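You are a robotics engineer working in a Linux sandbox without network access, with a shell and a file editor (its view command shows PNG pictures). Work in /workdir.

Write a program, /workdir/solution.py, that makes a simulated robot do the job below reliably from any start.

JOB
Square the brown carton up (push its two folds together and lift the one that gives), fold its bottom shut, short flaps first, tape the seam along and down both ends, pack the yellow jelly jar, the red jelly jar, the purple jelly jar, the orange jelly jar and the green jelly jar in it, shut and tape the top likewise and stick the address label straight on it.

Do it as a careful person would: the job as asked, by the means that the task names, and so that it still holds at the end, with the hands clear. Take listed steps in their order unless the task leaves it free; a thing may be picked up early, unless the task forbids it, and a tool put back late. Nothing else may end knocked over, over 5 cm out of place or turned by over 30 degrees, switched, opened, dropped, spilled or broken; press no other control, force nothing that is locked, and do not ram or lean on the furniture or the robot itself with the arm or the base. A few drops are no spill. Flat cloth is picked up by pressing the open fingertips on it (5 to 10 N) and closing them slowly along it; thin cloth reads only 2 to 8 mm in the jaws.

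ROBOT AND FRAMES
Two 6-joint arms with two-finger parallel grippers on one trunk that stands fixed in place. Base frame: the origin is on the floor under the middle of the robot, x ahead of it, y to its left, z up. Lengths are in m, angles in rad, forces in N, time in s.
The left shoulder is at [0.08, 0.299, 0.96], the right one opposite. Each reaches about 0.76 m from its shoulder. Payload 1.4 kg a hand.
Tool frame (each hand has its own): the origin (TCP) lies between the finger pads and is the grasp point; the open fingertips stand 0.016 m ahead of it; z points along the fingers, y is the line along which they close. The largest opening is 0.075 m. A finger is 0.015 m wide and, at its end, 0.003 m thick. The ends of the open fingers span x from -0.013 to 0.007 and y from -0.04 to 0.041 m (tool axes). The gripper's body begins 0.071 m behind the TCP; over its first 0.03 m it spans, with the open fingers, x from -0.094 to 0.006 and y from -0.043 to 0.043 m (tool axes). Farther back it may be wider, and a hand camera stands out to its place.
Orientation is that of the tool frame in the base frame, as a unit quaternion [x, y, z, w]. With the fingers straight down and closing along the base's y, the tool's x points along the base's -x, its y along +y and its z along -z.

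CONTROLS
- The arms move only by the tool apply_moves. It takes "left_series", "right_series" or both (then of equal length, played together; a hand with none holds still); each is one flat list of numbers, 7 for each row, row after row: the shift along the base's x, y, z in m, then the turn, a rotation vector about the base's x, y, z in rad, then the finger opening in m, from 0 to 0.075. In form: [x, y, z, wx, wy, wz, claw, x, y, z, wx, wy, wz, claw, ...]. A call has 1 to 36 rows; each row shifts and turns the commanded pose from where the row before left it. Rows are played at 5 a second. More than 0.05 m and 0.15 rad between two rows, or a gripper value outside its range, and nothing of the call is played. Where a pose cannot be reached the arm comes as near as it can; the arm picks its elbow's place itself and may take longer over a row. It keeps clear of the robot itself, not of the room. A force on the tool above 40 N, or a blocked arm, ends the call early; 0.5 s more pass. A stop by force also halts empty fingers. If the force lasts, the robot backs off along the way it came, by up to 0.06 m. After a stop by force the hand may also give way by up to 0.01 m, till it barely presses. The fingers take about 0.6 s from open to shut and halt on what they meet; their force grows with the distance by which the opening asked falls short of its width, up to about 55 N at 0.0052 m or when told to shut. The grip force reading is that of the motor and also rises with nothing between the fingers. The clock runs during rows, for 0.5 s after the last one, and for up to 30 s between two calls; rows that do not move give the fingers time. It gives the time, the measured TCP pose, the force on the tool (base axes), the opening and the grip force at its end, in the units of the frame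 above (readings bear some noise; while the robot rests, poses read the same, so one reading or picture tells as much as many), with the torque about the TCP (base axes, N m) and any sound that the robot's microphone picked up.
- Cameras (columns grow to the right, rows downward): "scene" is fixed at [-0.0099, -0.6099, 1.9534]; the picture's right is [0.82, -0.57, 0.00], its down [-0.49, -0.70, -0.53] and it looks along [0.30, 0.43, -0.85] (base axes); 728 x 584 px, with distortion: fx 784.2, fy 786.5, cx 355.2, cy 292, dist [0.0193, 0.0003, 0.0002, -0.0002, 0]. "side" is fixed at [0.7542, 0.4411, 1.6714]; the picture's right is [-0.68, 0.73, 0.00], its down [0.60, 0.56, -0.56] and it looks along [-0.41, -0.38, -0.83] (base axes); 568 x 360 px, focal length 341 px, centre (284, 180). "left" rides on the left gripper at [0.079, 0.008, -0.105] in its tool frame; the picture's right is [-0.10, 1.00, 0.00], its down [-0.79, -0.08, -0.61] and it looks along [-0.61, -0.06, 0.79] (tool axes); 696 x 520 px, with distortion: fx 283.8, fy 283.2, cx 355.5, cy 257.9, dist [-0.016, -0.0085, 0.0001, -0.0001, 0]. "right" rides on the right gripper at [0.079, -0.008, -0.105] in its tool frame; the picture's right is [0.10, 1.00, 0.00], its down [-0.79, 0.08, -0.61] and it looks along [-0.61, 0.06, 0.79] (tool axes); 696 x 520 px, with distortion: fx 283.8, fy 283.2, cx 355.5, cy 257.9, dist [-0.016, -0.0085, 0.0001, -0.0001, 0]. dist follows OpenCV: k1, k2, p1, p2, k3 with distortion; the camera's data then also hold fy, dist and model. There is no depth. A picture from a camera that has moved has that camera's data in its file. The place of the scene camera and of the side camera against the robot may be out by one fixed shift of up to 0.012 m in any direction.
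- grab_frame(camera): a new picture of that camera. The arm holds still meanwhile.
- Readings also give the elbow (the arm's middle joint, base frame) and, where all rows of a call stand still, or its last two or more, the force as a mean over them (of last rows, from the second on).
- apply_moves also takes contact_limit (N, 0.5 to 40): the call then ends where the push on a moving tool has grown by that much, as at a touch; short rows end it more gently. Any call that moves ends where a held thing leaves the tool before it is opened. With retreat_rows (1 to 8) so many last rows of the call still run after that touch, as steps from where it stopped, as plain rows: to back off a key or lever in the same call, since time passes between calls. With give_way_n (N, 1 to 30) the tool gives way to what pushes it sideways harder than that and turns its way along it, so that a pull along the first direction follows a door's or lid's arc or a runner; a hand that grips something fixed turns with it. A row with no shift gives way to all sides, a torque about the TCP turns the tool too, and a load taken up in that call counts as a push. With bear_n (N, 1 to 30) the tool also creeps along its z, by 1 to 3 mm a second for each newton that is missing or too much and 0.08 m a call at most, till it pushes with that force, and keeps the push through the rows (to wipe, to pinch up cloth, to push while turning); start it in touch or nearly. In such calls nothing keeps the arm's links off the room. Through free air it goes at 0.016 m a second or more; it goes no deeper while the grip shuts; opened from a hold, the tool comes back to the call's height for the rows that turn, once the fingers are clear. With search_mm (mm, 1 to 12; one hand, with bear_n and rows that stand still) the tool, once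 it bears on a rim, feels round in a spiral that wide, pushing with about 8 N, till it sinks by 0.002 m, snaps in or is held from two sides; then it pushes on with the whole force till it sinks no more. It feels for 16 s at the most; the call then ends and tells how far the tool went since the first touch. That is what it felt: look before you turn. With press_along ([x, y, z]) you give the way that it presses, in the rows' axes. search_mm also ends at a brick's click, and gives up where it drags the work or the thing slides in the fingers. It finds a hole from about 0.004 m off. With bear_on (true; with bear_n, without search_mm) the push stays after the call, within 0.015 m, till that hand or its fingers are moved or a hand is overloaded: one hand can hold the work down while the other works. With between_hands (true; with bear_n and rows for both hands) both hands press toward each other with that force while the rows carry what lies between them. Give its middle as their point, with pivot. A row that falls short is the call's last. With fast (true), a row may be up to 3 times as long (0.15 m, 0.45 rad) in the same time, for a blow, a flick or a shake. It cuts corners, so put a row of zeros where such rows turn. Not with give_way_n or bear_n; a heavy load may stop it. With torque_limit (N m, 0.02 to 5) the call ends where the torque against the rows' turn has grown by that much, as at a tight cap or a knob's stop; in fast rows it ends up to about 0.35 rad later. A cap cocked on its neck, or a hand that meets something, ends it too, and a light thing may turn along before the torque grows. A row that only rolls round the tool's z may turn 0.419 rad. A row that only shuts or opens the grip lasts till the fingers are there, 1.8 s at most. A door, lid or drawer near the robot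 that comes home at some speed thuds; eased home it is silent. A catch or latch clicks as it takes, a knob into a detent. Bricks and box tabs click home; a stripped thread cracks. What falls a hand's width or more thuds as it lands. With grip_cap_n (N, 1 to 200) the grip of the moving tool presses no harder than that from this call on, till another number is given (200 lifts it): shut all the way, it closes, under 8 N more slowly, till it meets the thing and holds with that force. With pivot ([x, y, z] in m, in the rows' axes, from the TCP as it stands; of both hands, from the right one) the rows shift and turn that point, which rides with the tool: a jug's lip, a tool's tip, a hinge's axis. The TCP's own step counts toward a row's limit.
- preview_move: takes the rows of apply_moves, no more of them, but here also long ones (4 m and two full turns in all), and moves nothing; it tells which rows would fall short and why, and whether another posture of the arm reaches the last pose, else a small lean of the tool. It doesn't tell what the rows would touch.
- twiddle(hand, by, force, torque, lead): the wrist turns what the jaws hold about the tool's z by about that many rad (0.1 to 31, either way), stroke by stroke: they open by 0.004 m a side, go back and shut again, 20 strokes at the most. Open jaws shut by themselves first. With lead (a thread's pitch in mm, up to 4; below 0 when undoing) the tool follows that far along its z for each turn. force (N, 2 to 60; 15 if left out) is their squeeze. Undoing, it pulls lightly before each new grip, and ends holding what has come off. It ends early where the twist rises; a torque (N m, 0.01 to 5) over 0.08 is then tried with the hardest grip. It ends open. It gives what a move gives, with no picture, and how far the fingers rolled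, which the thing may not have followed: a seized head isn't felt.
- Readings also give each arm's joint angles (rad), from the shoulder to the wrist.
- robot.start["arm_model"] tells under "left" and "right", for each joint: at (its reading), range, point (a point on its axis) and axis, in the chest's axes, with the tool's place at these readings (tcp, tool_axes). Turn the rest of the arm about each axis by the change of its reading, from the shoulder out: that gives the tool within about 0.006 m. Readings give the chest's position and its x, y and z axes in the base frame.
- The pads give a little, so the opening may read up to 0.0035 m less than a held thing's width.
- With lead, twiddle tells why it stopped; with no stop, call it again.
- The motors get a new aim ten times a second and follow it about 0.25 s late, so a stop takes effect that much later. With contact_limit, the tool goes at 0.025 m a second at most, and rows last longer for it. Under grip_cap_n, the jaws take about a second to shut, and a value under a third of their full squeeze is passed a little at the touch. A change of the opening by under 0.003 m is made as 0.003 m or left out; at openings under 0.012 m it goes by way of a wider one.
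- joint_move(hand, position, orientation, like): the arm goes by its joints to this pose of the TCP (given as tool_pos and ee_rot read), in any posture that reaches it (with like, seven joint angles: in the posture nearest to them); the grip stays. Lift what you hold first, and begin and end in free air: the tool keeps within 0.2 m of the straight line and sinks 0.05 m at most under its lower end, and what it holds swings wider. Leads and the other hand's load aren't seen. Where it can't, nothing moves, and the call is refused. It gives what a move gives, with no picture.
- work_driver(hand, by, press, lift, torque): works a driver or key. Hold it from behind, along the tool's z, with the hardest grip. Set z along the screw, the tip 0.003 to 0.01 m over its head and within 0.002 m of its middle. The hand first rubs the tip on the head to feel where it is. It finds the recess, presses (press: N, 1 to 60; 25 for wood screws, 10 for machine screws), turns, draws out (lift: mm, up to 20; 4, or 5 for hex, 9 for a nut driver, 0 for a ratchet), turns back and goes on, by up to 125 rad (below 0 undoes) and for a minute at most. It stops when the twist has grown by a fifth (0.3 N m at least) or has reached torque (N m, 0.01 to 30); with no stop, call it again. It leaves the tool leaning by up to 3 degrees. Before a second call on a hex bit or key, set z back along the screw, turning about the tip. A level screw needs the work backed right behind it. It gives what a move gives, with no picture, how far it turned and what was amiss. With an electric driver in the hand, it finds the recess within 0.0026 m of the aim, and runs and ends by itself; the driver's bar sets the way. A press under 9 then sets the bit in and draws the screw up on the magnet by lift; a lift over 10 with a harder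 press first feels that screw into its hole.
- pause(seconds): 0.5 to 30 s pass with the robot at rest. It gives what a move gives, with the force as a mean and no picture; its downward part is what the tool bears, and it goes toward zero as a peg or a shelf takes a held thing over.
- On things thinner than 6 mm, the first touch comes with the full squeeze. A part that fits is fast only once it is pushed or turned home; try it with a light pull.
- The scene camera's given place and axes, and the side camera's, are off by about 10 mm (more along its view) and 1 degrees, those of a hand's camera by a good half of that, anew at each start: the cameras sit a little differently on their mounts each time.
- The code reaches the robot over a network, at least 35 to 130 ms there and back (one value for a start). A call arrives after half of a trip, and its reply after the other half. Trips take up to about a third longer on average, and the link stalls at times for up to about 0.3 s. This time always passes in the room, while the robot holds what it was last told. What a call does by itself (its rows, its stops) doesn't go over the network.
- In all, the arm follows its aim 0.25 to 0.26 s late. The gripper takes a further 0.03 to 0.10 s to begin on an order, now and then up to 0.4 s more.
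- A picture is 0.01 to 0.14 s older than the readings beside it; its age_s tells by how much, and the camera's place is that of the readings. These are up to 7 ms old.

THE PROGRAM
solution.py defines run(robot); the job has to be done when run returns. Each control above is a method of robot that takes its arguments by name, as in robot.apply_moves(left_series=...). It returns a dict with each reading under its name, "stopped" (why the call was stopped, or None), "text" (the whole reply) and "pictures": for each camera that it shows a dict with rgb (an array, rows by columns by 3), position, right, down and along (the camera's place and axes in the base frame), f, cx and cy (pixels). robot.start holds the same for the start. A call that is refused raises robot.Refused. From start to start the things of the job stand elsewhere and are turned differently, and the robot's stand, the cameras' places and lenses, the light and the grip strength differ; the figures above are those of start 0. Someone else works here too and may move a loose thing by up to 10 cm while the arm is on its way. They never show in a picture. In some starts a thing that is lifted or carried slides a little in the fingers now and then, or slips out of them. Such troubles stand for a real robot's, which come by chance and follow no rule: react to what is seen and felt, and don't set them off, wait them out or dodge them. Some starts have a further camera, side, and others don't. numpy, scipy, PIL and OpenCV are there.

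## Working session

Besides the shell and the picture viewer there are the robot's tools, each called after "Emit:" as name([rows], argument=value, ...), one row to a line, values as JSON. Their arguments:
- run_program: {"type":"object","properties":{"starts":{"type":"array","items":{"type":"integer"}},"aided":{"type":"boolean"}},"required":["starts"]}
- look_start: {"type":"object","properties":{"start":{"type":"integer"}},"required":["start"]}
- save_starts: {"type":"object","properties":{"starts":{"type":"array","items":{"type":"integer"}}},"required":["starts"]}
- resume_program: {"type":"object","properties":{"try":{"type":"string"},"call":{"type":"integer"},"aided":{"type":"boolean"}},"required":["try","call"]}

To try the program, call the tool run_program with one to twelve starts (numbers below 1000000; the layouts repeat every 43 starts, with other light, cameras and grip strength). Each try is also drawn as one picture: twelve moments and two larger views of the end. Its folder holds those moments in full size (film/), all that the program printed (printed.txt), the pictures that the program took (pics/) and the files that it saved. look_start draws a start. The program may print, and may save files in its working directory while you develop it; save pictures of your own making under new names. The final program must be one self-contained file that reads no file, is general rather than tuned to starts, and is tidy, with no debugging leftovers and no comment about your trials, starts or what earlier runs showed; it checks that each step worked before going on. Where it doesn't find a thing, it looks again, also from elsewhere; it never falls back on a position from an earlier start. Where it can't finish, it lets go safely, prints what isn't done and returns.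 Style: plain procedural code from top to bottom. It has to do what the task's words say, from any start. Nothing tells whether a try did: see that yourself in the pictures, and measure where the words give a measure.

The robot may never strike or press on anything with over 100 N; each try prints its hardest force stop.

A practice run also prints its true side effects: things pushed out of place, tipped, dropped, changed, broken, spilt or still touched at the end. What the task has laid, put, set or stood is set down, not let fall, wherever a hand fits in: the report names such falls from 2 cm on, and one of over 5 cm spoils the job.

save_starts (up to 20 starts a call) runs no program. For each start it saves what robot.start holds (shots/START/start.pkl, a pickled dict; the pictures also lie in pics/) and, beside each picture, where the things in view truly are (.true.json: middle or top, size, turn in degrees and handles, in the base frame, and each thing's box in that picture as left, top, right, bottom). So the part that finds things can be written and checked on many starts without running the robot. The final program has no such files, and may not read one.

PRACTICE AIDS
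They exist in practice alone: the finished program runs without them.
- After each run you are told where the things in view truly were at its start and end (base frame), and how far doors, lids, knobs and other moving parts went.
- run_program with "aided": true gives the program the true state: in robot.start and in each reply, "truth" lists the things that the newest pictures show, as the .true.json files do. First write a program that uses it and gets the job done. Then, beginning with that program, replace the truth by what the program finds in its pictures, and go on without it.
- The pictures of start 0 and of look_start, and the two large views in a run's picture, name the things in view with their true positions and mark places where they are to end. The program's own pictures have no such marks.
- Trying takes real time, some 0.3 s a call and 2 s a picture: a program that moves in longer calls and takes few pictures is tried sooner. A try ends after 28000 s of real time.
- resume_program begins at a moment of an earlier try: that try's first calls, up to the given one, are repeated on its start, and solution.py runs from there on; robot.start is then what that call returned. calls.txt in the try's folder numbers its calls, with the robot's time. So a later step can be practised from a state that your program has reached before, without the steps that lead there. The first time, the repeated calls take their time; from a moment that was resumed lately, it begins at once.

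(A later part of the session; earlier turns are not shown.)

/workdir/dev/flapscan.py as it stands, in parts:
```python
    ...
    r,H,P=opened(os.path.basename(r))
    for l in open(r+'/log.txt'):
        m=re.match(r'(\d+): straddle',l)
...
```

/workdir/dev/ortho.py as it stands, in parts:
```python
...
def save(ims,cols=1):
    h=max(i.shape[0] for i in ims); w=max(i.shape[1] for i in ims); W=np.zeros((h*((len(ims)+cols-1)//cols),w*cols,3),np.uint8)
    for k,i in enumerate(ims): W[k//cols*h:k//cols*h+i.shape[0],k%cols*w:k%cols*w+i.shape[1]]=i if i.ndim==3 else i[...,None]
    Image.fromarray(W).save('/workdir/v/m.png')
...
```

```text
truly, at the end (base frame, m): brown carton middle [0.516, -0.101, 0.792], turned -158.0 degrees; jelly jar middle [0.551, 0.007, 0.78], turned 90.0 degrees; brown carton inside top [0.488, -0.03, 0.748], turned -158.0 degrees; jelly jar middle [0.411, -0.048, 0.78], turned 123.0 degrees; jelly jar middle [0.469, -0.085, 0.779], turned 129.0 degrees; jelly jar middle [0.541, -0.057, 0.779], turned 85.0 degrees; address label middle [0.477, -0.008, 0.845], turned -69.0 degrees; brown carton right top flap middle [0.418, -0.057, 0.839], turned to 89.9 degrees (shut 90.0, open 0.0); brown carton right wall middle [0.382, -0.072, 0.792], turned to 88.9 degrees (shut 90.0, open 0.0); brown carton front top flap middle [0.502, -0.066, 0.843], turned to 90.0 degrees (shut 90.0, open 0.0); brown carton back wall middle [0.457, 0.04, 0.792], turned to 91.1 degrees (shut 90.0, open 0.0); red tape gun middle [0.537, -0.302, 0.769], turned 5.0 degrees; brown carton back top flap middle [0.471, 0.005, 0.843], turned to 90.2 degrees (shut 90.0, open 0.0); label feeder middle [0.616, 0.305, 0.777], turned -90.0 degrees; brown carton left top flap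 middle [0.555, -0.004, 0.839], turned to 89.9 degrees (shut 90.0, open 0.0); brown carton back bottom flap middle [0.471, 0.005, 0.742], turned to 90.0 degrees (shut 90.0, open 0.0)
truly, parts that move: brown carton right bottom flap turns from 90 (shut) to 0 (open) degrees: -0 at the start, -0.1 to 102.3 on the way, 89.7 at the end; brown carton left bottom flap turns from 90 (shut) to 0 (open) degrees: 0 at the start, 0 to 102.3 on the way, 89.7 at the end; brown carton front bottom flap turns from 90 (shut) to 0 (open) degrees: 0 at the start, -10.7 to 90.3 on the way, 90 at the end; brown carton left wall turns from 90 (shut) to 0 (open) degrees: 2 at the start, 2 to 109.5 on the way, 88.9 at the end; brown carton right wall turns from 90 (shut) to 0 (open) degrees: 2 at the start, 2 to 92.7 on the way, 88.9 at the end; brown carton left top flap turns from 90 (shut) to 0 (open) degrees: 0 at the start, -0.8 to 108.1 on the way, 89.9 at the end; brown carton back bottom flap turns from 90 (shut) to 0 (open) degrees: 0 at the start, -7.6 to 90.3 on the way, 90 at the end; brown carton back wall turns from 90 (shut) to 0 (open) degrees: 178 at the start, 70.5 to 178 on the way, 91.1 at the end

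start 85: the program ran to its end; ended at 1395 s after 905 calls; force stops 0; side effects: none; picture: runs/130_start85/film.png
truly, at the start (base frame, m): brown carton middle [0.485, -0.054, 0.742], turned -81.0 degrees; jelly jar middle [0.669, 0.005, 0.772], turned -173.0 degrees; brown carton inside top [0.441, -0.061, 0.818], turned -81.0 degrees; jelly jar middle [0.435, 0.413, 0.772], turned 116.0 degrees; jelly jar middle [0.424, 0.288, 0.772], turned 71.0 degrees; jelly jar middle [0.569, -0.616, 0.772], turned 174.0 degrees; jelly jar middle [0.587, -0.492, 0.772], turned -3.0 degrees; address label middle [0.617, 0.231, 0.815], turned -94.0 degrees; gift tag box middle [0.62, 0.435, 0.755], turned -82.0 degrees; brown carton right bottom flap middle [0.431, -0.251, 0.744], turned to -0.0 degrees (shut 90.0, open 0.0); brown carton back bottom flap middle [0.422, -0.216, 0.751], turned to 0.0 degrees (shut 90.0, open 0.0); red tape gun middle [0.562, -0.358, 0.769], turned -4.0 degrees
truly, at the end (base frame, m): brown carton middle [0.504, -0.137, 0.792], turned -166.0 degrees; jelly jar middle [0.555, -0.03, 0.78], turned 124.0 degrees; brown carton inside top [0.485, -0.063, 0.748], turned -166.0 degrees; jelly jar middle [0.408, -0.072, 0.78], turned 115.0 degrees; jelly jar middle [0.481, -0.047, 0.776], turned -92.0 degrees; jelly jar middle [0.455, -0.114, 0.78], turned -161.0 degrees; jelly jar middle [0.533, -0.094, 0.779], turned 80.0 degrees; address label middle [0.478, -0.036, 0.845], turned -77.0 degrees; brown carton right top flap middle [0.411, -0.081, 0.839], turned to 89.9 degrees (shut 90.0, open 0.0); brown carton right wall middle [0.374, -0.091, 0.792], turned to 88.2 degrees (shut 90.0, open 0.0); brown carton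 front top flap middle [0.494, -0.1, 0.843], turned to 90.0 degrees (shut 90.0, open 0.0); brown carton back top flap middle [0.471, -0.027, 0.843], turned to 90.2 degrees (shut 90.0, open 0.0); brown carton back wall middle [0.461, 0.01, 0.792], turned to 91.8 degrees (shut 90.0, open 0.0); brown carton front bottom flap middle [0.494, -0.1, 0.742], turned to 90.0 degrees (shut 90.0, open 0.0); red tape gun middle [0.56, -0.361, 0.769], turned -3.0 degrees; brown carton left top flap middle [0.554, -0.046, 0.839], turned to 89.9 degrees (shut 90.0, open 0.0)
truly, parts that move: brown carton right bottom flap turns from 90 (shut) to 0 (open) degrees: -0 at the start, -0.1 to 105.1 on the way, 89.7 at the end; brown carton back bottom flap turns from 90 (shut) to 0 (open) degrees: 0 at the start, -13.2 to 90.3 on the way, 90 at the end; brown carton back wall turns from 90 (shut) to 0 (open) degrees: 178 at the start, 69.1 to 178 on the way, 91.8 at the end; brown carton right wall turns from 90 (shut) to 0 (open) degrees: 2 at the start, 2 to 95.5 on the way, 88.2 at the end; brown carton back top flap turns from 90 (shut) to 0 (open) degrees: 0 at the start, -8.7 to 90.3 on the way, 90.2 at the end; brown carton front bottom flap turns from 90 (shut) to 0 (open) degrees: 0 at the start, -9.7 to 90.3 on the way, 90 at the end; brown carton left bottom flap turns from 90 (shut) to 0 (open) degrees: 0 at the start, 0 to 102.7 on the way, 89.7 at the end; brown carton left wall turns from 90 (shut) to 0 (open) degrees: 2 at the start, 2 to 110.9 on the way, 88.2 at the end

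start 76: the program ran to its end; ended at 1360 s after 901 calls; force stops 0; side effects: none; picture: runs/130_start76/film.png
truly, at the start (base frame, m): brown carton middle [0.495, 0.035, 0.742], turned -90.0 degrees; jelly jar middle [0.475, 0.199, 0.772], turned -62.0 degrees; brown carton inside top [0.45, 0.035, 0.818], turned -90.0 degrees; jelly jar middle [0.49, 0.288, 0.772], turned 64.0 degrees; jelly jar middle [0.432, 0.436, 0.772], turned 33.0 degrees; jelly jar middle [0.415, -0.455, 0.772], turned -102.0 degrees; jelly jar middle [0.446, -0.557, 0.772], turned -29.0 degrees; address label middle [0.59, 0.255, 0.815], turned -90.0 degrees; red tape gun middle [0.539, -0.353, 0.769], turned 5.0 degrees; brown carton right bottom flap middle [0.41, -0.15, 0.744], turned to -0.0 degrees (shut 90.0, open 0.0); brown carton back bottom flap middle [0.406, -0.115, 0.751], turned to 0.0 degrees (shut 90.0, open 0.0); gift tag box middle [0.62, 0.485, 0.755], turned -82.0 degrees; brown carton right wall middle [0.495, -0.15, 0.744], turned to 2.0 degrees (shut 90.0, open 0.0); parcel twine middle [0.66, -0.54, 0.778], turned -90.0 degrees
truly, at the end (base frame, m): brown carton middle [0.523, -0.135, 0.792], turned -164.0 degrees; jelly jar middle [0.566, -0.025, 0.78], turned 48.0 degrees; brown carton inside top [0.501, -0.062, 0.748], turned -164.0 degrees; jelly jar middle [0.426, -0.072, 0.78], turned 26.0 degrees; jelly jar middle [0.495, -0.046, 0.776], turned -151.0 degrees; jelly jar middle [0.477, -0.116, 0.779], turned 15.0 degrees; jelly jar middle [0.556, -0.097, 0.78], turned 52.0 degrees; address label middle [0.492, -0.04, 0.845], turned -73.0 degrees; brown carton right top flap middle [0.429, -0.082, 0.839], turned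 to 89.9 degrees (shut 90.0, open 0.0); brown carton right wall middle [0.393, -0.093, 0.792], turned to 88.9 degrees (shut 90.0, open 0.0); brown carton front top flap middle [0.512, -0.099, 0.843], turned to 90.1 degrees (shut 90.0, open 0.0); brown carton back top flap middle [0.488, -0.025, 0.843], turned to 90.2 degrees (shut 90.0, open 0.0); red tape gun middle [0.536, -0.353, 0.769], turned 6.0 degrees; brown carton front bottom flap middle [0.512, -0.099, 0.742], turned to 90.0 degrees (shut 90.0, open 0.0); brown carton back wall middle [0.477, 0.011, 0.792], turned to 91.1 degrees (shut 90.0, open 0.0); brown carton left top flap middle [0.571, -0.042, 0.839], turned to 89.9 degrees (shut 90.0, open 0.0)
truly, parts that move: brown carton right bottom flap turns from 90 (shut) to 0 (open) degrees: -0 at the start, -1.6 to 105.2 on the way, 89.7 at the end; brown carton back bottom flap turns from 90 (shut) to 0 (open) degrees: 0 at the start, -12.6 to 90.3 on the way, 90 at the end; brown carton right wall turns from 90 (shut) to 0 (open) degrees: 2 at the start, 2 to 94.1 on the way, 88.9 at the end; brown carton back wall turns from 90 (shut) to 0 (open) degrees: 178 at the start, 69.7 to 178 on the way, 91.1 at the end; brown carton right top flap turns from 90 (shut) to 0 (open) degrees: -0 at the start, -0 to 109.7 on the way, 89.9 at the end; brown carton left bottom flap turns from 90 (shut) to 0 (open) degrees: 0 at the start, 0 to 104.3 on the way, 89.7 at the end; brown carton front bottom flap turns from 90 (shut) to 0 (open) degrees: 0 at the start, -10.9 to 90.3 on the way, 90 at the end; brown carton left wall turns from 90 (shut) to 0 (open) degrees: 2 at the start, 2 to 110.3 on the way, 88.9 at the end
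```

```bash
cd /workdir; rm -rf runs/130_*/pics runs/128_* ; grep -h -E "TROUBLE|FAIL" runs/130_*/log.txt /dev/null -H | cut -c1-230 | sed 's/runs\/130_start//; s/\/log.txt//' ; echo; grep -E "slid|straddle" runs/130_*/log.txt | grep -v TROUBLE | sed 's/runs\/130_start//; s/\/log.txt//' | cut -c1-200
```

```text
56:677: TROUBLE shut and tape: the far flap is jammed turn_far_flap:231 < bend_long_flaps:244 < fold_shut:102 < shut_and_tape:113 < persist:61
56:774: TROUBLE shut and tape: the far flap is jammed turn_far_flap:231 < bend_long_flaps:244 < fold_shut:102 < shut_and_tape:113 < persist:61
56:886: TROUBLE shut and tape: the far flap is jammed turn_far_flap:231 < bend_long_flaps:244 < fold_shut:102 < shut_and_tape:113 < persist:61
56:993: TROUBLE shut and tape: the far flap is jammed turn_far_flap:231 < bend_long_flaps:244 < fold_shut:102 < shut_and_tape:113 < persist:61
56:1091: TROUBLE shut and tape: the far flap is jammed turn_far_flap:231 < bend_long_flaps:244 < fold_shut:102 < shut_and_tape:113 < persist:61
56:1192: TROUBLE shut and tape: the far flap is jammed turn_far_flap:231 < bend_long_flaps:244 < fold_shut:102 < shut_and_tape:113 < persist:61
56:1290: TROUBLE shut and tape: the far flap is jammed turn_far_flap:231 < bend_long_flaps:244 < fold_shut:102 < shut_and_tape:113 < persist:61
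56:FAIL Trouble('a step failed again and again') persist:65 < job:126 < run:5 < run:133
83:116: TROUBLE survey: not found: orange jar survey:46 < survey:112 < persist:61
83:245: TROUBLE survey: not found: orange jar survey:46 < survey:112 < persist:61
83:371: TROUBLE survey: not found: orange jar survey:46 < survey:112 < persist:61
83:497: TROUBLE survey: not found: orange jar survey:46 < survey:112 < persist:61
83:623: TROUBLE survey: not found: orange jar survey:46 < survey:112 < persist:61
83:752: TROUBLE survey: not found: orange jar survey:46 < survey:112 < persist:61
83:881: TROUBLE survey: not found: orange jar survey:46 < survey:112 < persist:61
83:FAIL Trouble('a step failed again and again') persist:65 < job:126 < run:5 < run:133

53:40: slide [0.02 0.04 0. ] 1.0
53:54: slide [0. 0. 0.] 1.3
53:168: slid [ -2.5 -30. 2.3] 13.985068495382794 [73.7 1.7 -5.8] err[-5 3 1] y0.3 s2 t90 bb-6 lb92 rb104 rw87
53:175: straddle [ -4.1 -32.3 -2.8] err[-4 5 1] y0.1 s2 t90 bb-6 lb92 rb93 rw87
53:597: slid [ -3.9 -33.4 1.6] 11.453063747975968 [71.5 1.3 2.6] err[3 4 2] y0.8 s-1 t90 bb90 ft-4 lt92 rb90 rt89 rw88
53:604: straddle [ -3.1 -33.7 -5.1] err[2 3 2] y0.5 s-1 t90 bb90 ft-4 lt93 rt94 rw88
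56:57: slide [0. 0. 0.] 1.28
56:182: slid [ -0.4 -29.4 3.2] 13.776106915047155 [80.9 2.2 -6.1] err[2 5 1] y-0.9 s0 t90 bb-5 lb94 rb111 rw87
56:189: straddle [ 0.3 -30.1 -3.8] err[-1 4 1] y0.1 s0 t90 bb-5 ft4 lb95 rb95 rw87
56:663: slid [ -1.8 -35.6 1.5] 12.326932349304439 [73.3 3.4 2. ] err[1 4 3] y-0.7 s-0 t90 bb90 bt-2 lt94 rb90 rt94 rw88
56:670: straddle [ -3.7 -35.6 -4.3] err[1 4 3] y0.4 s-0 t90 bb90 bt-2 lb90 lt94 rt70
56:760: slid [ -2.5 -36.3 -0.1] 9.46684616038939 [73.3 1.7 2.2] err[1 4 3] y-0.2 s-0 t90 bb90 lt95 rb90 rt92 rw87
56:767: straddle [ -2.2 -35.9 -4.8] err[-1 4 3] y-0.7 s-0 t90 bb90 lb90 lt95 rt58
56:872: slid [ -3.8 -36.4 -0.1] 12.01266558887539 [71.5 -0.6 3.2] err[3 4 3] y0.6 s-0 t90 bb90 bt-2 lt95 rb90 rt92 rw87
56:879: straddle [ -3.5 -36. -4.6] err[1 4 3] y0.1 s-0 t90 bb90 lb90 lt95 rt60
56:979: slid [ -3.2 -35.6 0.9] 10.873053083195197 [73.6 -0.7 2.2] err[3 3 3] y0.4 s-0 t90 bb90 bt-2 lt95 rb90 rt93 rw87
56:986: straddle [ -3.4 -35.7 -4.5] err[1 4 3] y-0.2 s-0 t90 bb90 lb90 lt95 rt61
56:1076: slid [ -2.5 -36.1 0.8] 10.972638607917041 [73.8 1.1 2. ] err[2 4 3] y0.6 s-0 t90 bb90 lt95 rb90 rt94 rw87
56:1083: straddle [ -2.6 -36.9 -5.6] err[0 4 3] y0.0 s-0 t90 bb90 lb90 lt95 rt74
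56:1178: slid [ -1.8 -35.9 -0.1] 9.800222286045921 [75.8 -2.2 -3.9] err[2 4 3] y0.5 s-0 t90 bb90 ft12 lt96 rb90 rt103 rw87
56:1185: straddle [ -1.8 -35.1 -5.1] err[0 4 3] y-0.5 s-0 t90 bb90 ft12 lb90 lt95 rt89
56:1277: slid [ -1.4 -36.3 0. ] 10.442237766618156 [75. 0.3 -1.8] err[2 5 3] y-0.1 s0 t90 bb90 ft12 lt96 rb90 rt100 rw87
56:1284: straddle [ -3.5 -34.9 -5. ] err[1 4 3] y0.1 s0 t90 bb90 ft12 lb90 lt95 rt89
61:56: slide [0. 0. 0.] 1.3
61:175: slid [ -1.2 -27.8 3.3] 12.652904724818262 [76.9 3.8 -1.2] err[-3 0 2] y-0.8 s1 t90 bb-4 lb95 rb102 rw87
61:182: straddle [ -0.9 -28.6 -3.7] err[-4 2 2] y-0.6 s1 t90 bb-4 ft2 lb96 rb96 rw87
61:591: slid [ -2.7 -27.3 1.9] 8.755433002740595 [73.9 4.4 1.2] err[-1 2 3] y-0.5 s1 t90 bb90 lt95 rb90 rt97 rw88
61:598: straddle [ -1.4 -28.6 -6.7] err[-3 2 3] y-0.4 s1 t90 bb90 fb90 lt98 rt96 rw88
74:40: slide [ 0. 0. -30.] 0.85
74:55: slide [-0.02 0. 0. ] 0.93
74:69: slide [0. 0. 0.] 1.13
74:181: slid [ -2.3 -31. 1.8] 12.10436044347258 [73.4 3.2 -5.9] err[0 5 0] y0.4 s-1 t90 bb-2 lb93 rb106 rw87
74:188: straddle [ -1. -29.2 -5.6] err[0 3 1] y-0.3 s-1 t90 bb-2 lb94 rb96 rw87
74:613: slid [ -0.1 -31.5 -0.9] 8.648556751807277 [72.6 1.5 0.2] err[-1 3 3] y0.9 s-1 t90 bb90 lt94 rb90 rt93 rw89
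74:620: straddle [ -1.4 -32.5 -7. ] err[0 3 3] y0.5 s-1 t90 bb90 lt95 rt95 rw89
75:40: slide [ 0. 0. -10.] 1.0
75:56: slide [0. 0. 0.] 1.3
75:167: slid [ -3. -29. 3.5] 14.34981572931609 [69. 5.8 -3.4] err[1 2 0] y-0.9 s0 t90 lb95 rb102 rw87
75:174: straddle [ -4.2 -29. -4. ] err[1 1 1] y-0.2 s0 t90 lb96 rb96 rw87
75:607: slid [ -2.3 -32.3 2. ] 11.369125567609263 [74.3 4.4 1.8] err[1 1 3] y-0.8 s-0 t90 bb90 lt94 rb90 rt94 rw89
75:614: straddle [ -1.8 -33. -5.5] err[0 0 3] y-0.5 s-0 t90 bb90 lb90 lt96 rt96 rw89
76:78: slide [0. 0. 0.] 1.3
76:100: slide [0. 0. 0.] 1.3
76:214: slid [ -3.4 -29.6 2.4] 12.843648750664068 [79.5 0.2 1.2] err[0 1 2] y-0.6 s-0 t90 bb-3 lb94 rb100 rw87
76:221: straddle [ -1.6 -30.5 -4.4] err[-2 1 2] y-0.6 s-0 t90 bb-3 ft4 lb96 rb96 rw87
76:640: slid [ -1.2 -31.4 1.8] 11.270292020765908 [72.2 6.7 2.7] err[0 -1 4] y-0.6 s1 t90 bb90 lt94 rb90 rt95 rw89
76:647: straddle [ -0.9 -33.2 -5.3] err[-2 0 4] y-0.3 s1 t90 bb90 lt95 rt95 rw89
79:56: slide [ 0. 0. -10.] 0.81
79:71: slide [0. 0. 0.] 1.1
79:189: slid [ -1.8 -29. 3.4] 13.099435419706754 [74.7 0.7 0.3] err[-1 1 2] y0.0 s0 t90 bb-4 lb94 rb97 rw87
79:196: straddle [ -1. -29.9 -3.7] err[-3 1 2] y0.3 s0 t90 bb-4 ft2 lb95 rb95 rw87
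79:638: slid [ -2.6 -32.7 0.7] 9.084597949592458 [73.9 4.4 4.2] err[1 -1 4] y0.5 s-0 t90 bb90 lt95 rt90 rw88
79:645: straddle [ -1.1 -33.3 -4.6] err[-1 0 4] y0.9 s-0 t90 bb90 lt95 rt95 rw88
80:40: slide [0.02 0. 0. ] 0.88
80:54: slide [0. 0. 0.] 1.3
80:168: slid [ -2.2 -29.7 3.6] 9.98578751291649 [75.9 4.5 0.6] err[-2 1 2] y-1.9 s1 t90 bb-3 lb93 rb98 rw87
80:175: straddle [ -2.6 -30.6 -2.3] err[-2 2 2] y-1.0 s1 t90 bb-3 ft4 lb94 rb94 rw87
80:620: slid [ -1.4 -29. 2. ] 8.51900305122254 [76. 2.8 -0.1] err[0 1 3] y-0.9 s-0 t90 bb90 lt93 rb90 rt99 rw89
80:627: straddle [ -0.9 -30.3 -5.8] err[-2 2 3] y-0.6 s-0 t90 bb90 lt95 rt96 rw89
82:55: slide [-0.04 0. 0. ] 1.0
82:70: slide [0. 0. 0.] 1.3
82:184: slid [ -0.2 -27. 3.1] 11.41348843342555 [68.5 4.6 -0.6] err[-2 3 1] y-1.9 s1 t90 bb-6 lb94 rb100 rw87
82:191: straddle [ -2.4 -27.3 -5.6] err[-1 2 2] y-0.7 s1 t90 bb-6 lb96 rb96 rw87
82:658: slid [ 0.3 -29.3 -1.8] 8.654294767696129 [72.3 7.3 1.5] err[-1 2 3] y-2.6 s-1 t90 bb90 lt97 rb90 rt96 rw89
82:665: straddle [ -0.2 -30.7 -8.7] err[-2 3 3] y-1.4 s-1 t90 bb90 lt98 rt96 rw89
84:75: slide [0. 0. 0.] 1.3
84:187: slid [ -2.8 -29.8 0.7] 11.35106835216474 [75. 0.9 -0.5] err[0 -2 1] y-0.5 s-0 t90 lb96 rb102 rw87
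84:194: straddle [ -1.1 -30.5 -5.9] err[0 -1 1] y-0.4 s-0 t90 ft3 lb97 rb98 rw87
84:627: slid [ -2.2 -32.6 -0.7] 10.51957513231368 [70. 5.1 3.2] err[-1 -2 2] y-0.9 s-0 t90 bb90 lt96 rb90 rt94 rw89
84:634: straddle [ -2.1 -33.1 -6.7] err[-1 -2 2] y-0.8 s-0 t90 bb90 lt97 rt96 rw89
85:58: slide [ -0. 0. -20.] 1.0
85:74: slide [0. 0. 0.] 1.3
85:188: slid [ -3.6 -28.6 4.8] 13.70613328595853 [70.1 6.3 -0.6] err[0 4 2] y-2.1 s1 t89 bb-4 lb96 rb99 rw87
85:195: straddle [ -2.5 -27.3 -3.7] err[-2 3 3] y-1.2 s1 t90 bb-4 ft2 lb96 rb92 rw87
85:659: slid [ -1.6 -32.3 0.8] 11.601284867095975 [75.9 7.3 3.3] err[0 2 5] y-1.7 s0 t90 bb90 lt95 rt92 rw88
85:666: straddle [ -1.2 -33. -6.3] err[-1 2 5] y-1.0 s0 t90 bb90 bt-2 lt97 rt92 rw88
```

```bash
cd /workdir; ls runs/130_start56/my | grep jpg | awk -F_ '$1>=640 && $1<=680' | tr '\n' ' '; cat z.sh; python3 dev/post.py 130_start56 645 678 | cut -c1-220
```

```text
646_left.jpg 647_right.jpg 648_scene.jpg 661_left.jpg 662_right.jpg 663_scene.jpg 668_left.jpg 669_right.jpg 670_scene.jpg #!/bin/bash
# z.sh scale file:l,t,r,b ...   (files in newest run's my/, or run/file)
R=$(ls -d /workdir/runs/* | sort -V | tail -1); python3 - $R "$@" <<'P'
import sys,glob
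from PIL import Image,ImageDraw
R=sys.argv[1]; sc=float(sys.argv[2]); ims=[]
for a in sys.argv[3:]:
    f,_,b=a.partition(':')
    fs=sorted(glob.glob('/workdir/runs/'+f.split('/')[0]+'*/my/'+f.split('/')[1]+'*.jpg') if '/' in f else glob.glob(R+'/my/'+f+'*.jpg'))
    for f in fs:
        im=Image.open(f)
        if b: im=im.crop(tuple(map(int,b.split(','))))
        im=im.resize((int(im.width*sc),int(im.height*sc)),Image.LANCZOS); ImageDraw.Draw(im).text((2,2),f.split('/')[-1],fill='yellow'); ims.append(im)
x=y=h=0; pos=[]
for im in ims:
    if x and x+im.width>1500: x=0; y+=h; h=0
    pos.append((x,y)); x+=im.width; h=max(h,im.height)
o=Image.new('RGB',(max(p[0]+i.width for p,i in zip(pos,ims)),y+h))
for p,im in zip(pos,ims): o.paste(im,p)
o.save('/workdir/v/m.png')
P
649 fold L[-27 -30 51] e[-2 -2 4] r0 F[0 2 1] o75 R[75 3 2] e[0 -1 -1] r0 F[0 -1 4] o0 | err[1 3 3] y0.6 s-0 t90 lt52 rb90 rt94 rw88
650 fold L[-21 -31 42] e[-2 -3 2] r0 F[0 -3 0] o75 | err[1 3 3] y0.6 s-0 t90 lt57 rb90 rt94 rw88
651 fold L[-14 -33 30] e[0 -5 1] r1 F[-1 3 2] o75 | err[1 3 3] y0.6 s-0 t90 lt69 rb90 rt94 rw88
652 fold L[-11 -33 16] e[-2 -5 -1] r1 F[-1 -1 2] o75 | err[1 3 3] y0.6 s-0 t90 bb90 lt82 rb90 rt94 rw88
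653 fold L[-12 -34 3] e[-4 -6 -3] r1 F[0 -2 3] o75 | err[1 3 3] y0.6 s-0 t90 bb90 lt94 rb90 rt94 rw88
654 straddle_sho L[-10 -34 2] e[-8 -6 -3] r1 F[-2 1 3] o75 | err[1 3 3] y0.6 s-0 t90 bb90 lt95 rb90 rt94 rw88
655 straddle_sho L[-9 -34 2] e[-10 -6 -3] r2 F[-2 0 2] o75 | err[1 3 3] y0.6 s-0 t90 bb90 lt94 rb90 rt94 rw88
656 straddle_sho L[-7 -34 2] e[-11 -6 -3] r2 F[-2 1 3] o75 | err[1 3 3] y0.6 s-0 t90 bb90 lt94 rb90 rt94 rw88
657 straddle_sho L[-5 -34 1] e[-12 -6 -4] r2 F[-2 1 3] o75 | err[1 3 3] y0.6 s-0 t90 bb90 bt-2 lt94 rb90 rt94 rw88
658 straddle_sho L[-3 -34 1] e[-13 -6 -4] r2 F[-2 0 3] o75 | err[1 3 3] y0.6 s-0 t90 bb90 bt-2 lt94 rb90 rt94 rw88
659 straddle_sho L[-2 -34 2] e[-13 -6 -4] r2 F[-1 0 2] o75 | err[1 3 3] y0.6 s-0 t90 bb90 bt-2 lt94 rb90 rt94 rw88
664 straddle_sho L[-3 -36 -4] e[-2 -8 -1] r1 F[0 -2 3] o75 | err[1 4 3] y-0.7 s-0 t90 bb90 bt-2 lt94 rb90 rt94 rw88
665 ease R[72 5 10] e[-2 1 7] r1 F[0 0 1] o0 | err[1 4 3] y-0.7 s-0 t90 bb90 bt-2 lt94 rb90 rt78 rw88
666 straddle_sho R[149 20 65] e[-1 0 5] r1 F[-2 1 -3] o40 | err[1 4 3] y-0.7 s-0 t90 bb90 bt-2 lb90 lt94 rt70
671 travel R[131 70 66] e[2 -2 3] r1 F[1 -3 0] o40 | err[1 4 3] y0.4 s-0 t90 bb90 bt-2 lb90 lt94 rt70
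672 pinch_flap R[86 75 48] e[3 2 2] r0 F[2 -1 0] o40 | err[1 4 3] y0.4 s-0 t90 bb90 bt-2 lt94 rt70 rw88
673 settle R[83 76 48] e[1 2 2] r0 F[0 0 -1] o40 | err[1 4 3] y0.4 s-0 t90 bb90 bt-2 lt94 rt70 rw88
674 close R[82 72 48] e[0 -2 2] r0 F[2 0 1] o2 | err[2 3 3] y0.4 s-0 t90 bb90 bt-2 ft5 lt94 rt56 rw88
675 bend_long_fl L[-4 -35 -4] e[-2 -7 -1] r1 F[0 3 3] o75 | err[2 3 3] y0.4 s-0 t90 bb90 bt-2 ft5 lt94 rt56 rw88
676 turn_far_fla L[-4 -35 -4] e[-2 -7 -1] r1 F[0 -1 4] o75 R[84 63 53] e[2 5 8] r6 F[4 5 10] o5 | err[-1 3 -2] y1.4 s-1 t92 bb90 ft9 lt95 rt56 rw87
677 turn_far_fla L[-4 -39 -5] e[-3 -11 -2] r2 F[-1 -3 8] o74 R[83 57 61] e[0 12 23] r7 F[7 6 13] o14 | err[-1 6 -10] y1.4 s-1 t95 bb90 ft9 lt96 rt56 rw87
678 ease L[-5 -38 -4] e[-3 -10 -1] r2 F[-1 -2 1] o75 R[83 56 60] e[0 11 23] r7 F[9 4 16] o14 | err[-1 6 -10] y1.4 s-1 t95 bb90 ft9 lt96 rt57 rw87
```

```bash
cd /workdir; ./z.sh 1.6 130_start56/661:130,120,590,400 130_start56/668:130,120,590,400 130_start56/180:130,120,590,400 130_start56/187:130,120,590,400 130_start53/595:130,120,590,400 130_start53/602:130,120,590,400
```

```text
(no output)
```

View /workdir/v/m.png

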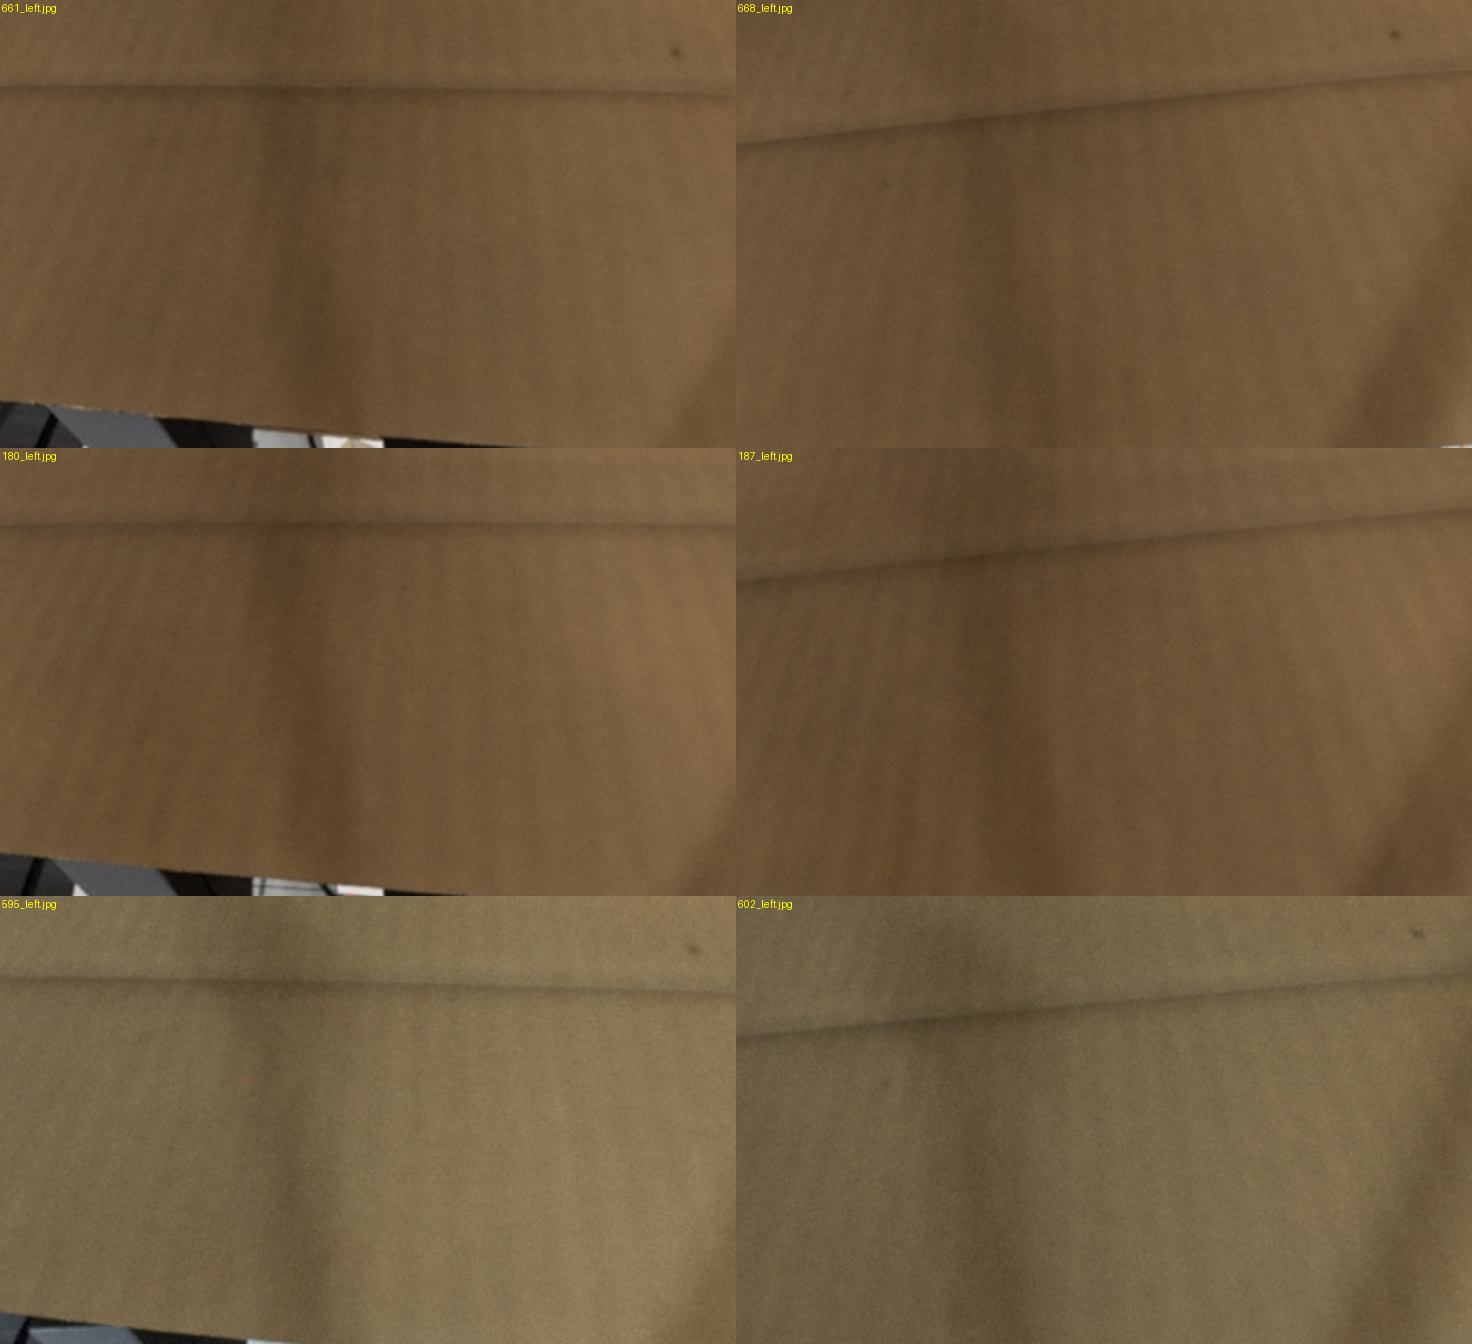

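```bash
cd /workdir; ./z.sh 1 130_start56/662 130_start56/669; cp v/m.png v/a.png; ./z.sh 3 130_start56/663:250,130,490,330 130_start56/670:250,130,490,330; python3 -c "
from PIL import Image
a=Image.open('v/a.png');b=Image.open('v/m.png');o=Image.new('RGB',(max(a.width,b.width),a.height+b.height));o.paste(a,(0,0));o.paste(b,(0,a.height));o.save('v/m.png')"
```

```text
(no output)
```

View /workdir/v/m.png

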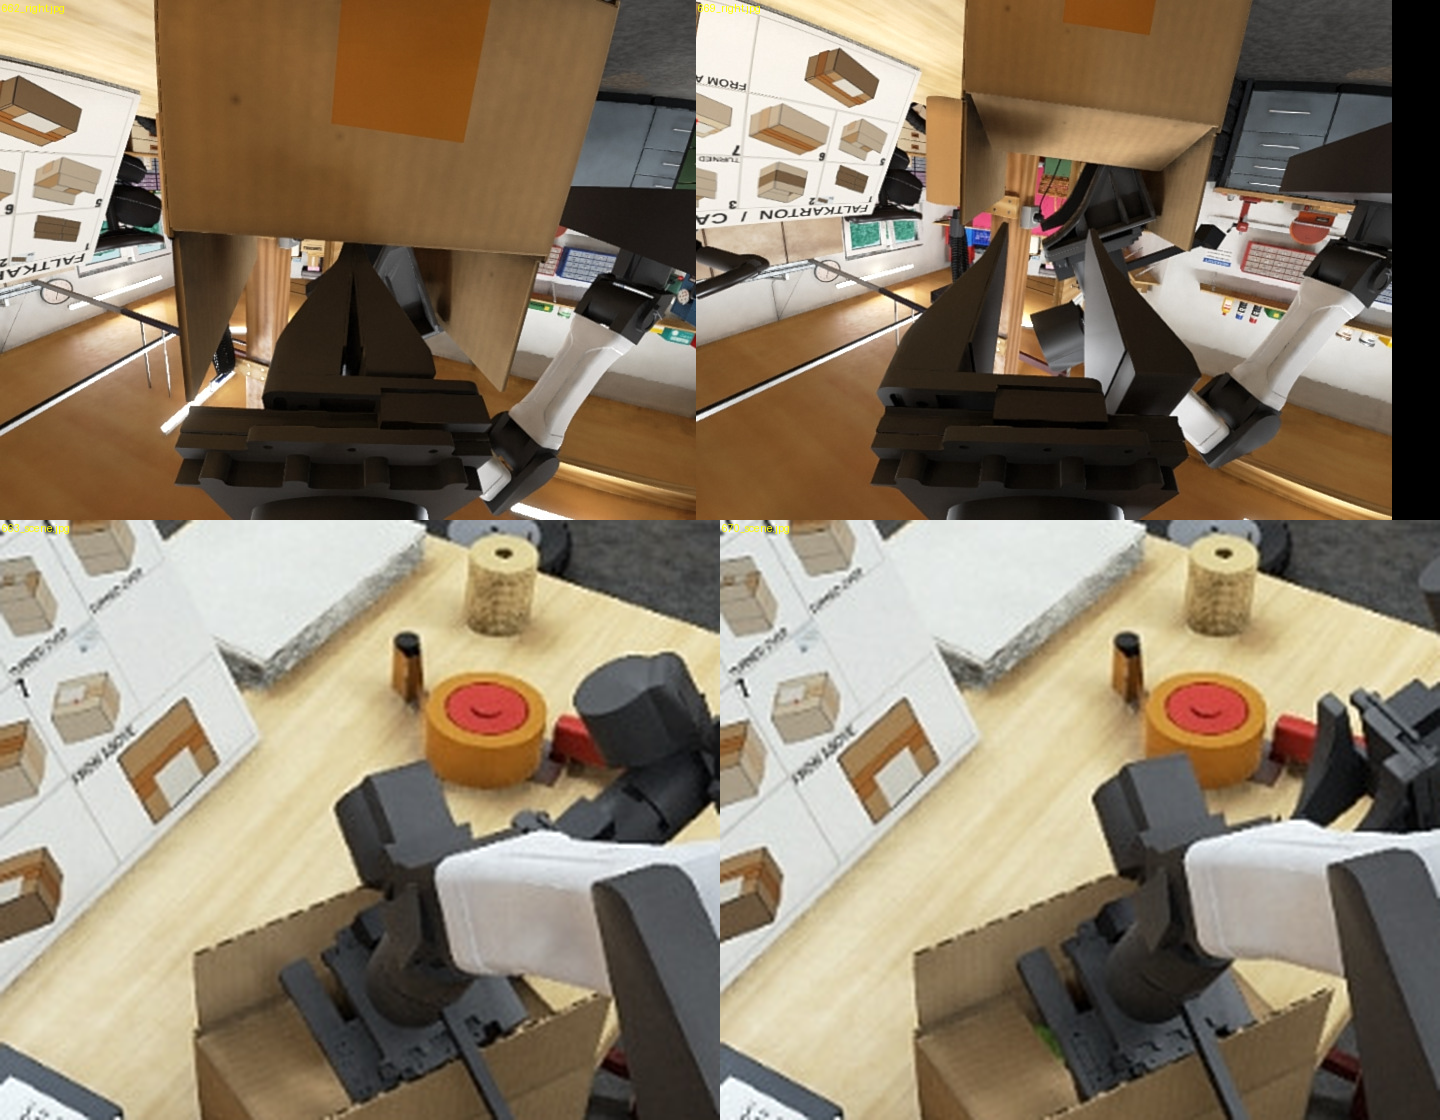

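```bash
cd /workdir; for r in runs/130_start*; do b=$(basename $r); for n in $(grep -E "^[0-9]+: slid " $r/log.txt | cut -d: -f1); do echo -n "$b: "; python3 dev/post.py $b $((n+1)) $((n+3)) | awk '{ $1=""; print}' | sed -E 's/err\[[^]]*\] y[^ ]* s[^ ]* t[0-9]*//; s/ (bb|lb|rb|fb)90//g; s/ r[0-9] / /; s/ o[0-9]+//; s/straddle_sho//; s/rw8.//' | head -2 | tr '\n' '#'; echo; done; done 2>&1 | cut -c1-200
```

```text
130_start53:   L[-3 -31 -2] e[-1 -3 1] F[-1 -2 4] R[74 2 -6] e[3 -3 -9] r2 F[0 0 5] o0 |  bb-6 lb92 rb104 # ease L[-3 -31 -3] e[-2 -3 0] F[0 0 4] R[70 3 1] e[0 -2 -2] r0 F[0 0 0] o0 |  bb-6 lb92 rb93 
130_start53:   L[-4 -34 -6] e[-3 -6 -3] F[-1 -4 3] R[72 0 1] e[2 -2 -2] r1 F[0 0 3] o0 |  ft-4 lt93 rt94 # ease L[-4 -34 -5] e[-3 -6 -2] F[0 -1 2] R[71 2 3] e[1 0 0] r1 F[0 -1 0] o0 |  ft-4 lt93 rt94 
130_start56:   L[-1 -30 -4] e[1 -2 -1] F[1 -1 4] R[81 2 -6] e[4 -3 -9] r2 F[-1 0 5] o0 |  bb-5 lb95 rb111 # ease R[77 3 2] e[0 -2 -1] F[0 -2 -1] |  bb-5 lb95 rb95 #
130_start56:   L[-3 -36 -4] e[-2 -8 -1] F[0 -2 3] R[73 3 2] e[-1 -1 -1] r0 F[0 0 4] o0 |  bt-2 lt94 rt94 # ease R[72 5 10] e[-2 1 7] F[0 0 1] |  bt-2 lt94 rt78 #
130_start56:   L[-4 -36 -5] e[-3 -8 -2] F[0 -1 4] R[73 2 2] e[0 -1 -1] r0 F[-1 1 4] o0 |  lt95 rt92 # ease R[72 3 10] e[-2 1 7] F[0 -1 0] |  lt95 rt78 #
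130_start56:   L[-6 -36 -5] e[-5 -8 -2] F[-2 -3 4] R[71 0 3] e[0 -2 0] r0 F[0 0 3] o0 |  lt95 rt92 # ease L[-6 -36 -4] e[-4 -8 -1] F[-1 -2 4] R[71 2 10] e[-1 1 7] r1 F[-1 1 0] o0 |  lt95 rt78 #
130_start56:   L[-6 -35 -5] e[-5 -7 -2] F[-2 -4 4] R[74 -1 2] e[1 -3 -1] r0 F[-1 0 2] o0 |  lt95 rt93 # ease R[73 3 10] e[0 1 7] F[0 0 1] |  lt95 rt78 #
130_start56:   L[-5 -36 -5] e[-3 -8 -2] F[0 -2 4] R[74 1 2] e[1 0 -1] r0 F[0 0 3] o0 |  lt95 rt94 # ease L[-5 -36 -5] e[-3 -8 -2] F[0 -2 5] R[72 2 10] e[-2 0 7] r1 F[2 -2 3] o0 |  lt95 rt79 #
130_start56:   L[-4 -36 -5] e[-3 -8 -2] F[-1 0 6] R[76 -2 -4] e[2 -4 -7] r1 F[0 -1 3] o0 |  ft12 lt96 rt103 # ease R[76 2 3] e[2 0 1] F[0 -1 0] |  ft12 lt96 rt93 #
130_start56:   L[-4 -35 -5] e[-3 -7 -2] F[0 3 5] R[75 0 -2] e[2 -2 -5] r1 F[-1 0 5] o0 |  ft12 lt96 rt100 # ease R[75 1 3] e[2 -1 0] F[0 -1 -3] |  ft12 lt95 rt92 #
130_start61:   L[-2 -27 -4] e[0 1 -1] F[0 -3 2] R[77 4 -1] e[2 -3 -4] r1 F[-1 1 4] o0 |  bb-4 lb96 rb102 # ease R[75 5 2] e[0 -2 -1] F[0 0 0] |  bb-4 lb96 rb96 #
130_start61:   L[-3 -28 -7] e[-1 0 -4] F[-2 -3 2] R[74 4 1] e[1 0 -1] r1 F[0 1 3] o0 |  lt98 rt97 # ease R[73 6 3] e[0 1 0] F[0 0 0] |  lt98 rt96 #
130_start74:   L[-2 -31 -6] e[-1 -3 -3] F[-2 -5 3] R[73 3 -6] e[4 -2 -9] r2 F[-1 0 4] o0 |  bb-2 lb94 rb106 # ease R[70 4 0] e[0 -1 -2] F[-1 1 0] |  bb-2 lb94 rb96 #
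130_start74:   L[-1 -33 -7] e[0 -5 -4] F[2 3 5] R[73 1 0] e[2 -1 -3] r1 F[0 0 2] o0 |  lt95 rt95 # ease R[73 2 1] e[1 0 -2] F[0 0 -1] |  lt95 rt95 #
130_start75:   L[-5 -30 -4] e[-3 -2 -1] F[1 1 3] R[69 5 -3] e[2 -2 -6] r1 F[0 0 4] o0 |  lb95 rb103 # ease R[67 7 1] e[0 -1 -2] F[0 -1 -1] |  lb96 rb96 #
130_start75:   L[-3 -33 -5] e[-1 -5 -2] F[-1 0 4] R[75 3 0] e[2 -1 -2] r1 F[-1 -1 2] o0 |  lt96 rt96 # ease R[73 5 2] e[0 0 -1] F[0 -1 2] |  lt96 rt96 #
130_start76:   L[-3 -30 -4] e[-2 -2 -1] F[0 2 3] R[79 0 1] e[1 -2 -2] r1 F[-1 -1 5] o0 |  bb-3 lb96 rb100 # ease R[78 1 3] e[0 -1 0] F[-1 0 1] |  bb-3 lb96 rb96 #
130_start76:   L[-3 -32 -4] e[-2 -4 -1] F[-1 1 4] R[72 7 3] e[0 0 0] r0 F[-2 1 2] o0 |  lt95 rt95 # ease L[-3 -32 -4] e[-1 -4 -1] F[0 -1 4] R[73 6 2] e[1 -1 0] r0 F[0 -1 -3] o0 |  lt95 rt95 #
130_start79:   L[-3 -30 -3] e[-1 -2 0] F[0 2 5] R[75 1 0] e[2 -2 -3] r1 F[-1 0 4] o0 |  bb-4 lb94 rb97 # ease L[-3 -30 -4] e[-1 -2 -1] F[0 0 3] R[74 2 2] e[0 -1 0] r0 F[0 0 0] o0 |  bb-4 lb95 rb95 #
130_start79:   L[-3 -33 -5] e[-2 -5 -2] F[0 -2 1] R[76 4 1] e[1 -1 -2] r0 F[0 0 3] o0 |  lt95 rt95 # ease |  lt95 rt95 #
130_start80:   L[-3 -30 -2] e[-1 -2 1] F[0 -2 2] R[76 5 1] e[1 -1 -2] r1 F[0 0 6] o0 |  bb-3 lb94 rb98 # ease R[74 5 4] e[0 0 1] F[-2 2 1] |  bb-3 lb94 rb94 #
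130_start80:   L[-3 -29 -5] e[-1 -1 -2] F[1 -1 3] R[76 3 0] e[1 -2 -3] r1 F[1 0 3] o0 |  lt95 rt99 # ease R[73 5 4] e[-2 1 1] F[1 0 0] |  lt95 rt96 #
130_start82:   L[-3 -27 -5] e[-2 1 -2] F[0 1 4] R[69 5 -1] e[1 -2 -4] r1 F[0 0 4] o0 |  bb-6 lb96 rb101 # ease R[67 6 2] e[0 -1 -1] F[-1 1 2] |  bb-6 lb96 rb96 #
130_start82:   L[-1 -30 -9] e[1 -2 -6] F[0 -1 3] R[73 7 0] e[2 0 -2] r1 F[-1 1 5] o0 |  lt98 rt97 # ease R[71 9 0] e[0 2 -2] F[1 -2 -1] |  lt98 rt96 #
130_start84:   L[-2 -31 -6] e[-1 -3 -3] F[-1 -4 2] R[75 1 0] e[0 -1 -4] r1 F[-1 1 5] o0 |  lb97 rb102 # ease R[73 2 3] e[-1 0 0] F[-1 0 -1] |  lb97 rb98 #
130_start84:   L[-2 -33 -7] e[-1 -5 -4] F[0 2 2] R[72 4 1] e[0 -2 -2] r0 F[0 -1 2] o0 |  lt97 rt96 # ease R[73 3 1] e[1 -2 -2] F[-1 0 -2] |  lt97 rt96 #
130_start85:   L[-8 -28 -4] e[-6 0 -1] F[-2 1 3] R[70 6 0] e[3 -1 -3] r1 F[0 -1 3] o0 |  bb-4 lb96 rb99 # ease L[-7 -28 -4] e[-5 0 -1] F[0 1 3] R[67 8 3] e[1 1 0] r0 F[1 0 0] o0 |  bb-4 lb95 rb93 #
130_start85:   L[-3 -33 -6] e[-1 -5 -3] F[0 -4 2] R[76 7 3] e[1 1 1] r0 F[-1 0 2] o0 |  bt-2 lt97 rt92 # ease L[-2 -33 -6] e[0 -5 -3] F[0 0 3] R[74 6 3] e[0 0 0] r0 F[0 0 1] o0 |  bt-2 lt97 rt92 #
```

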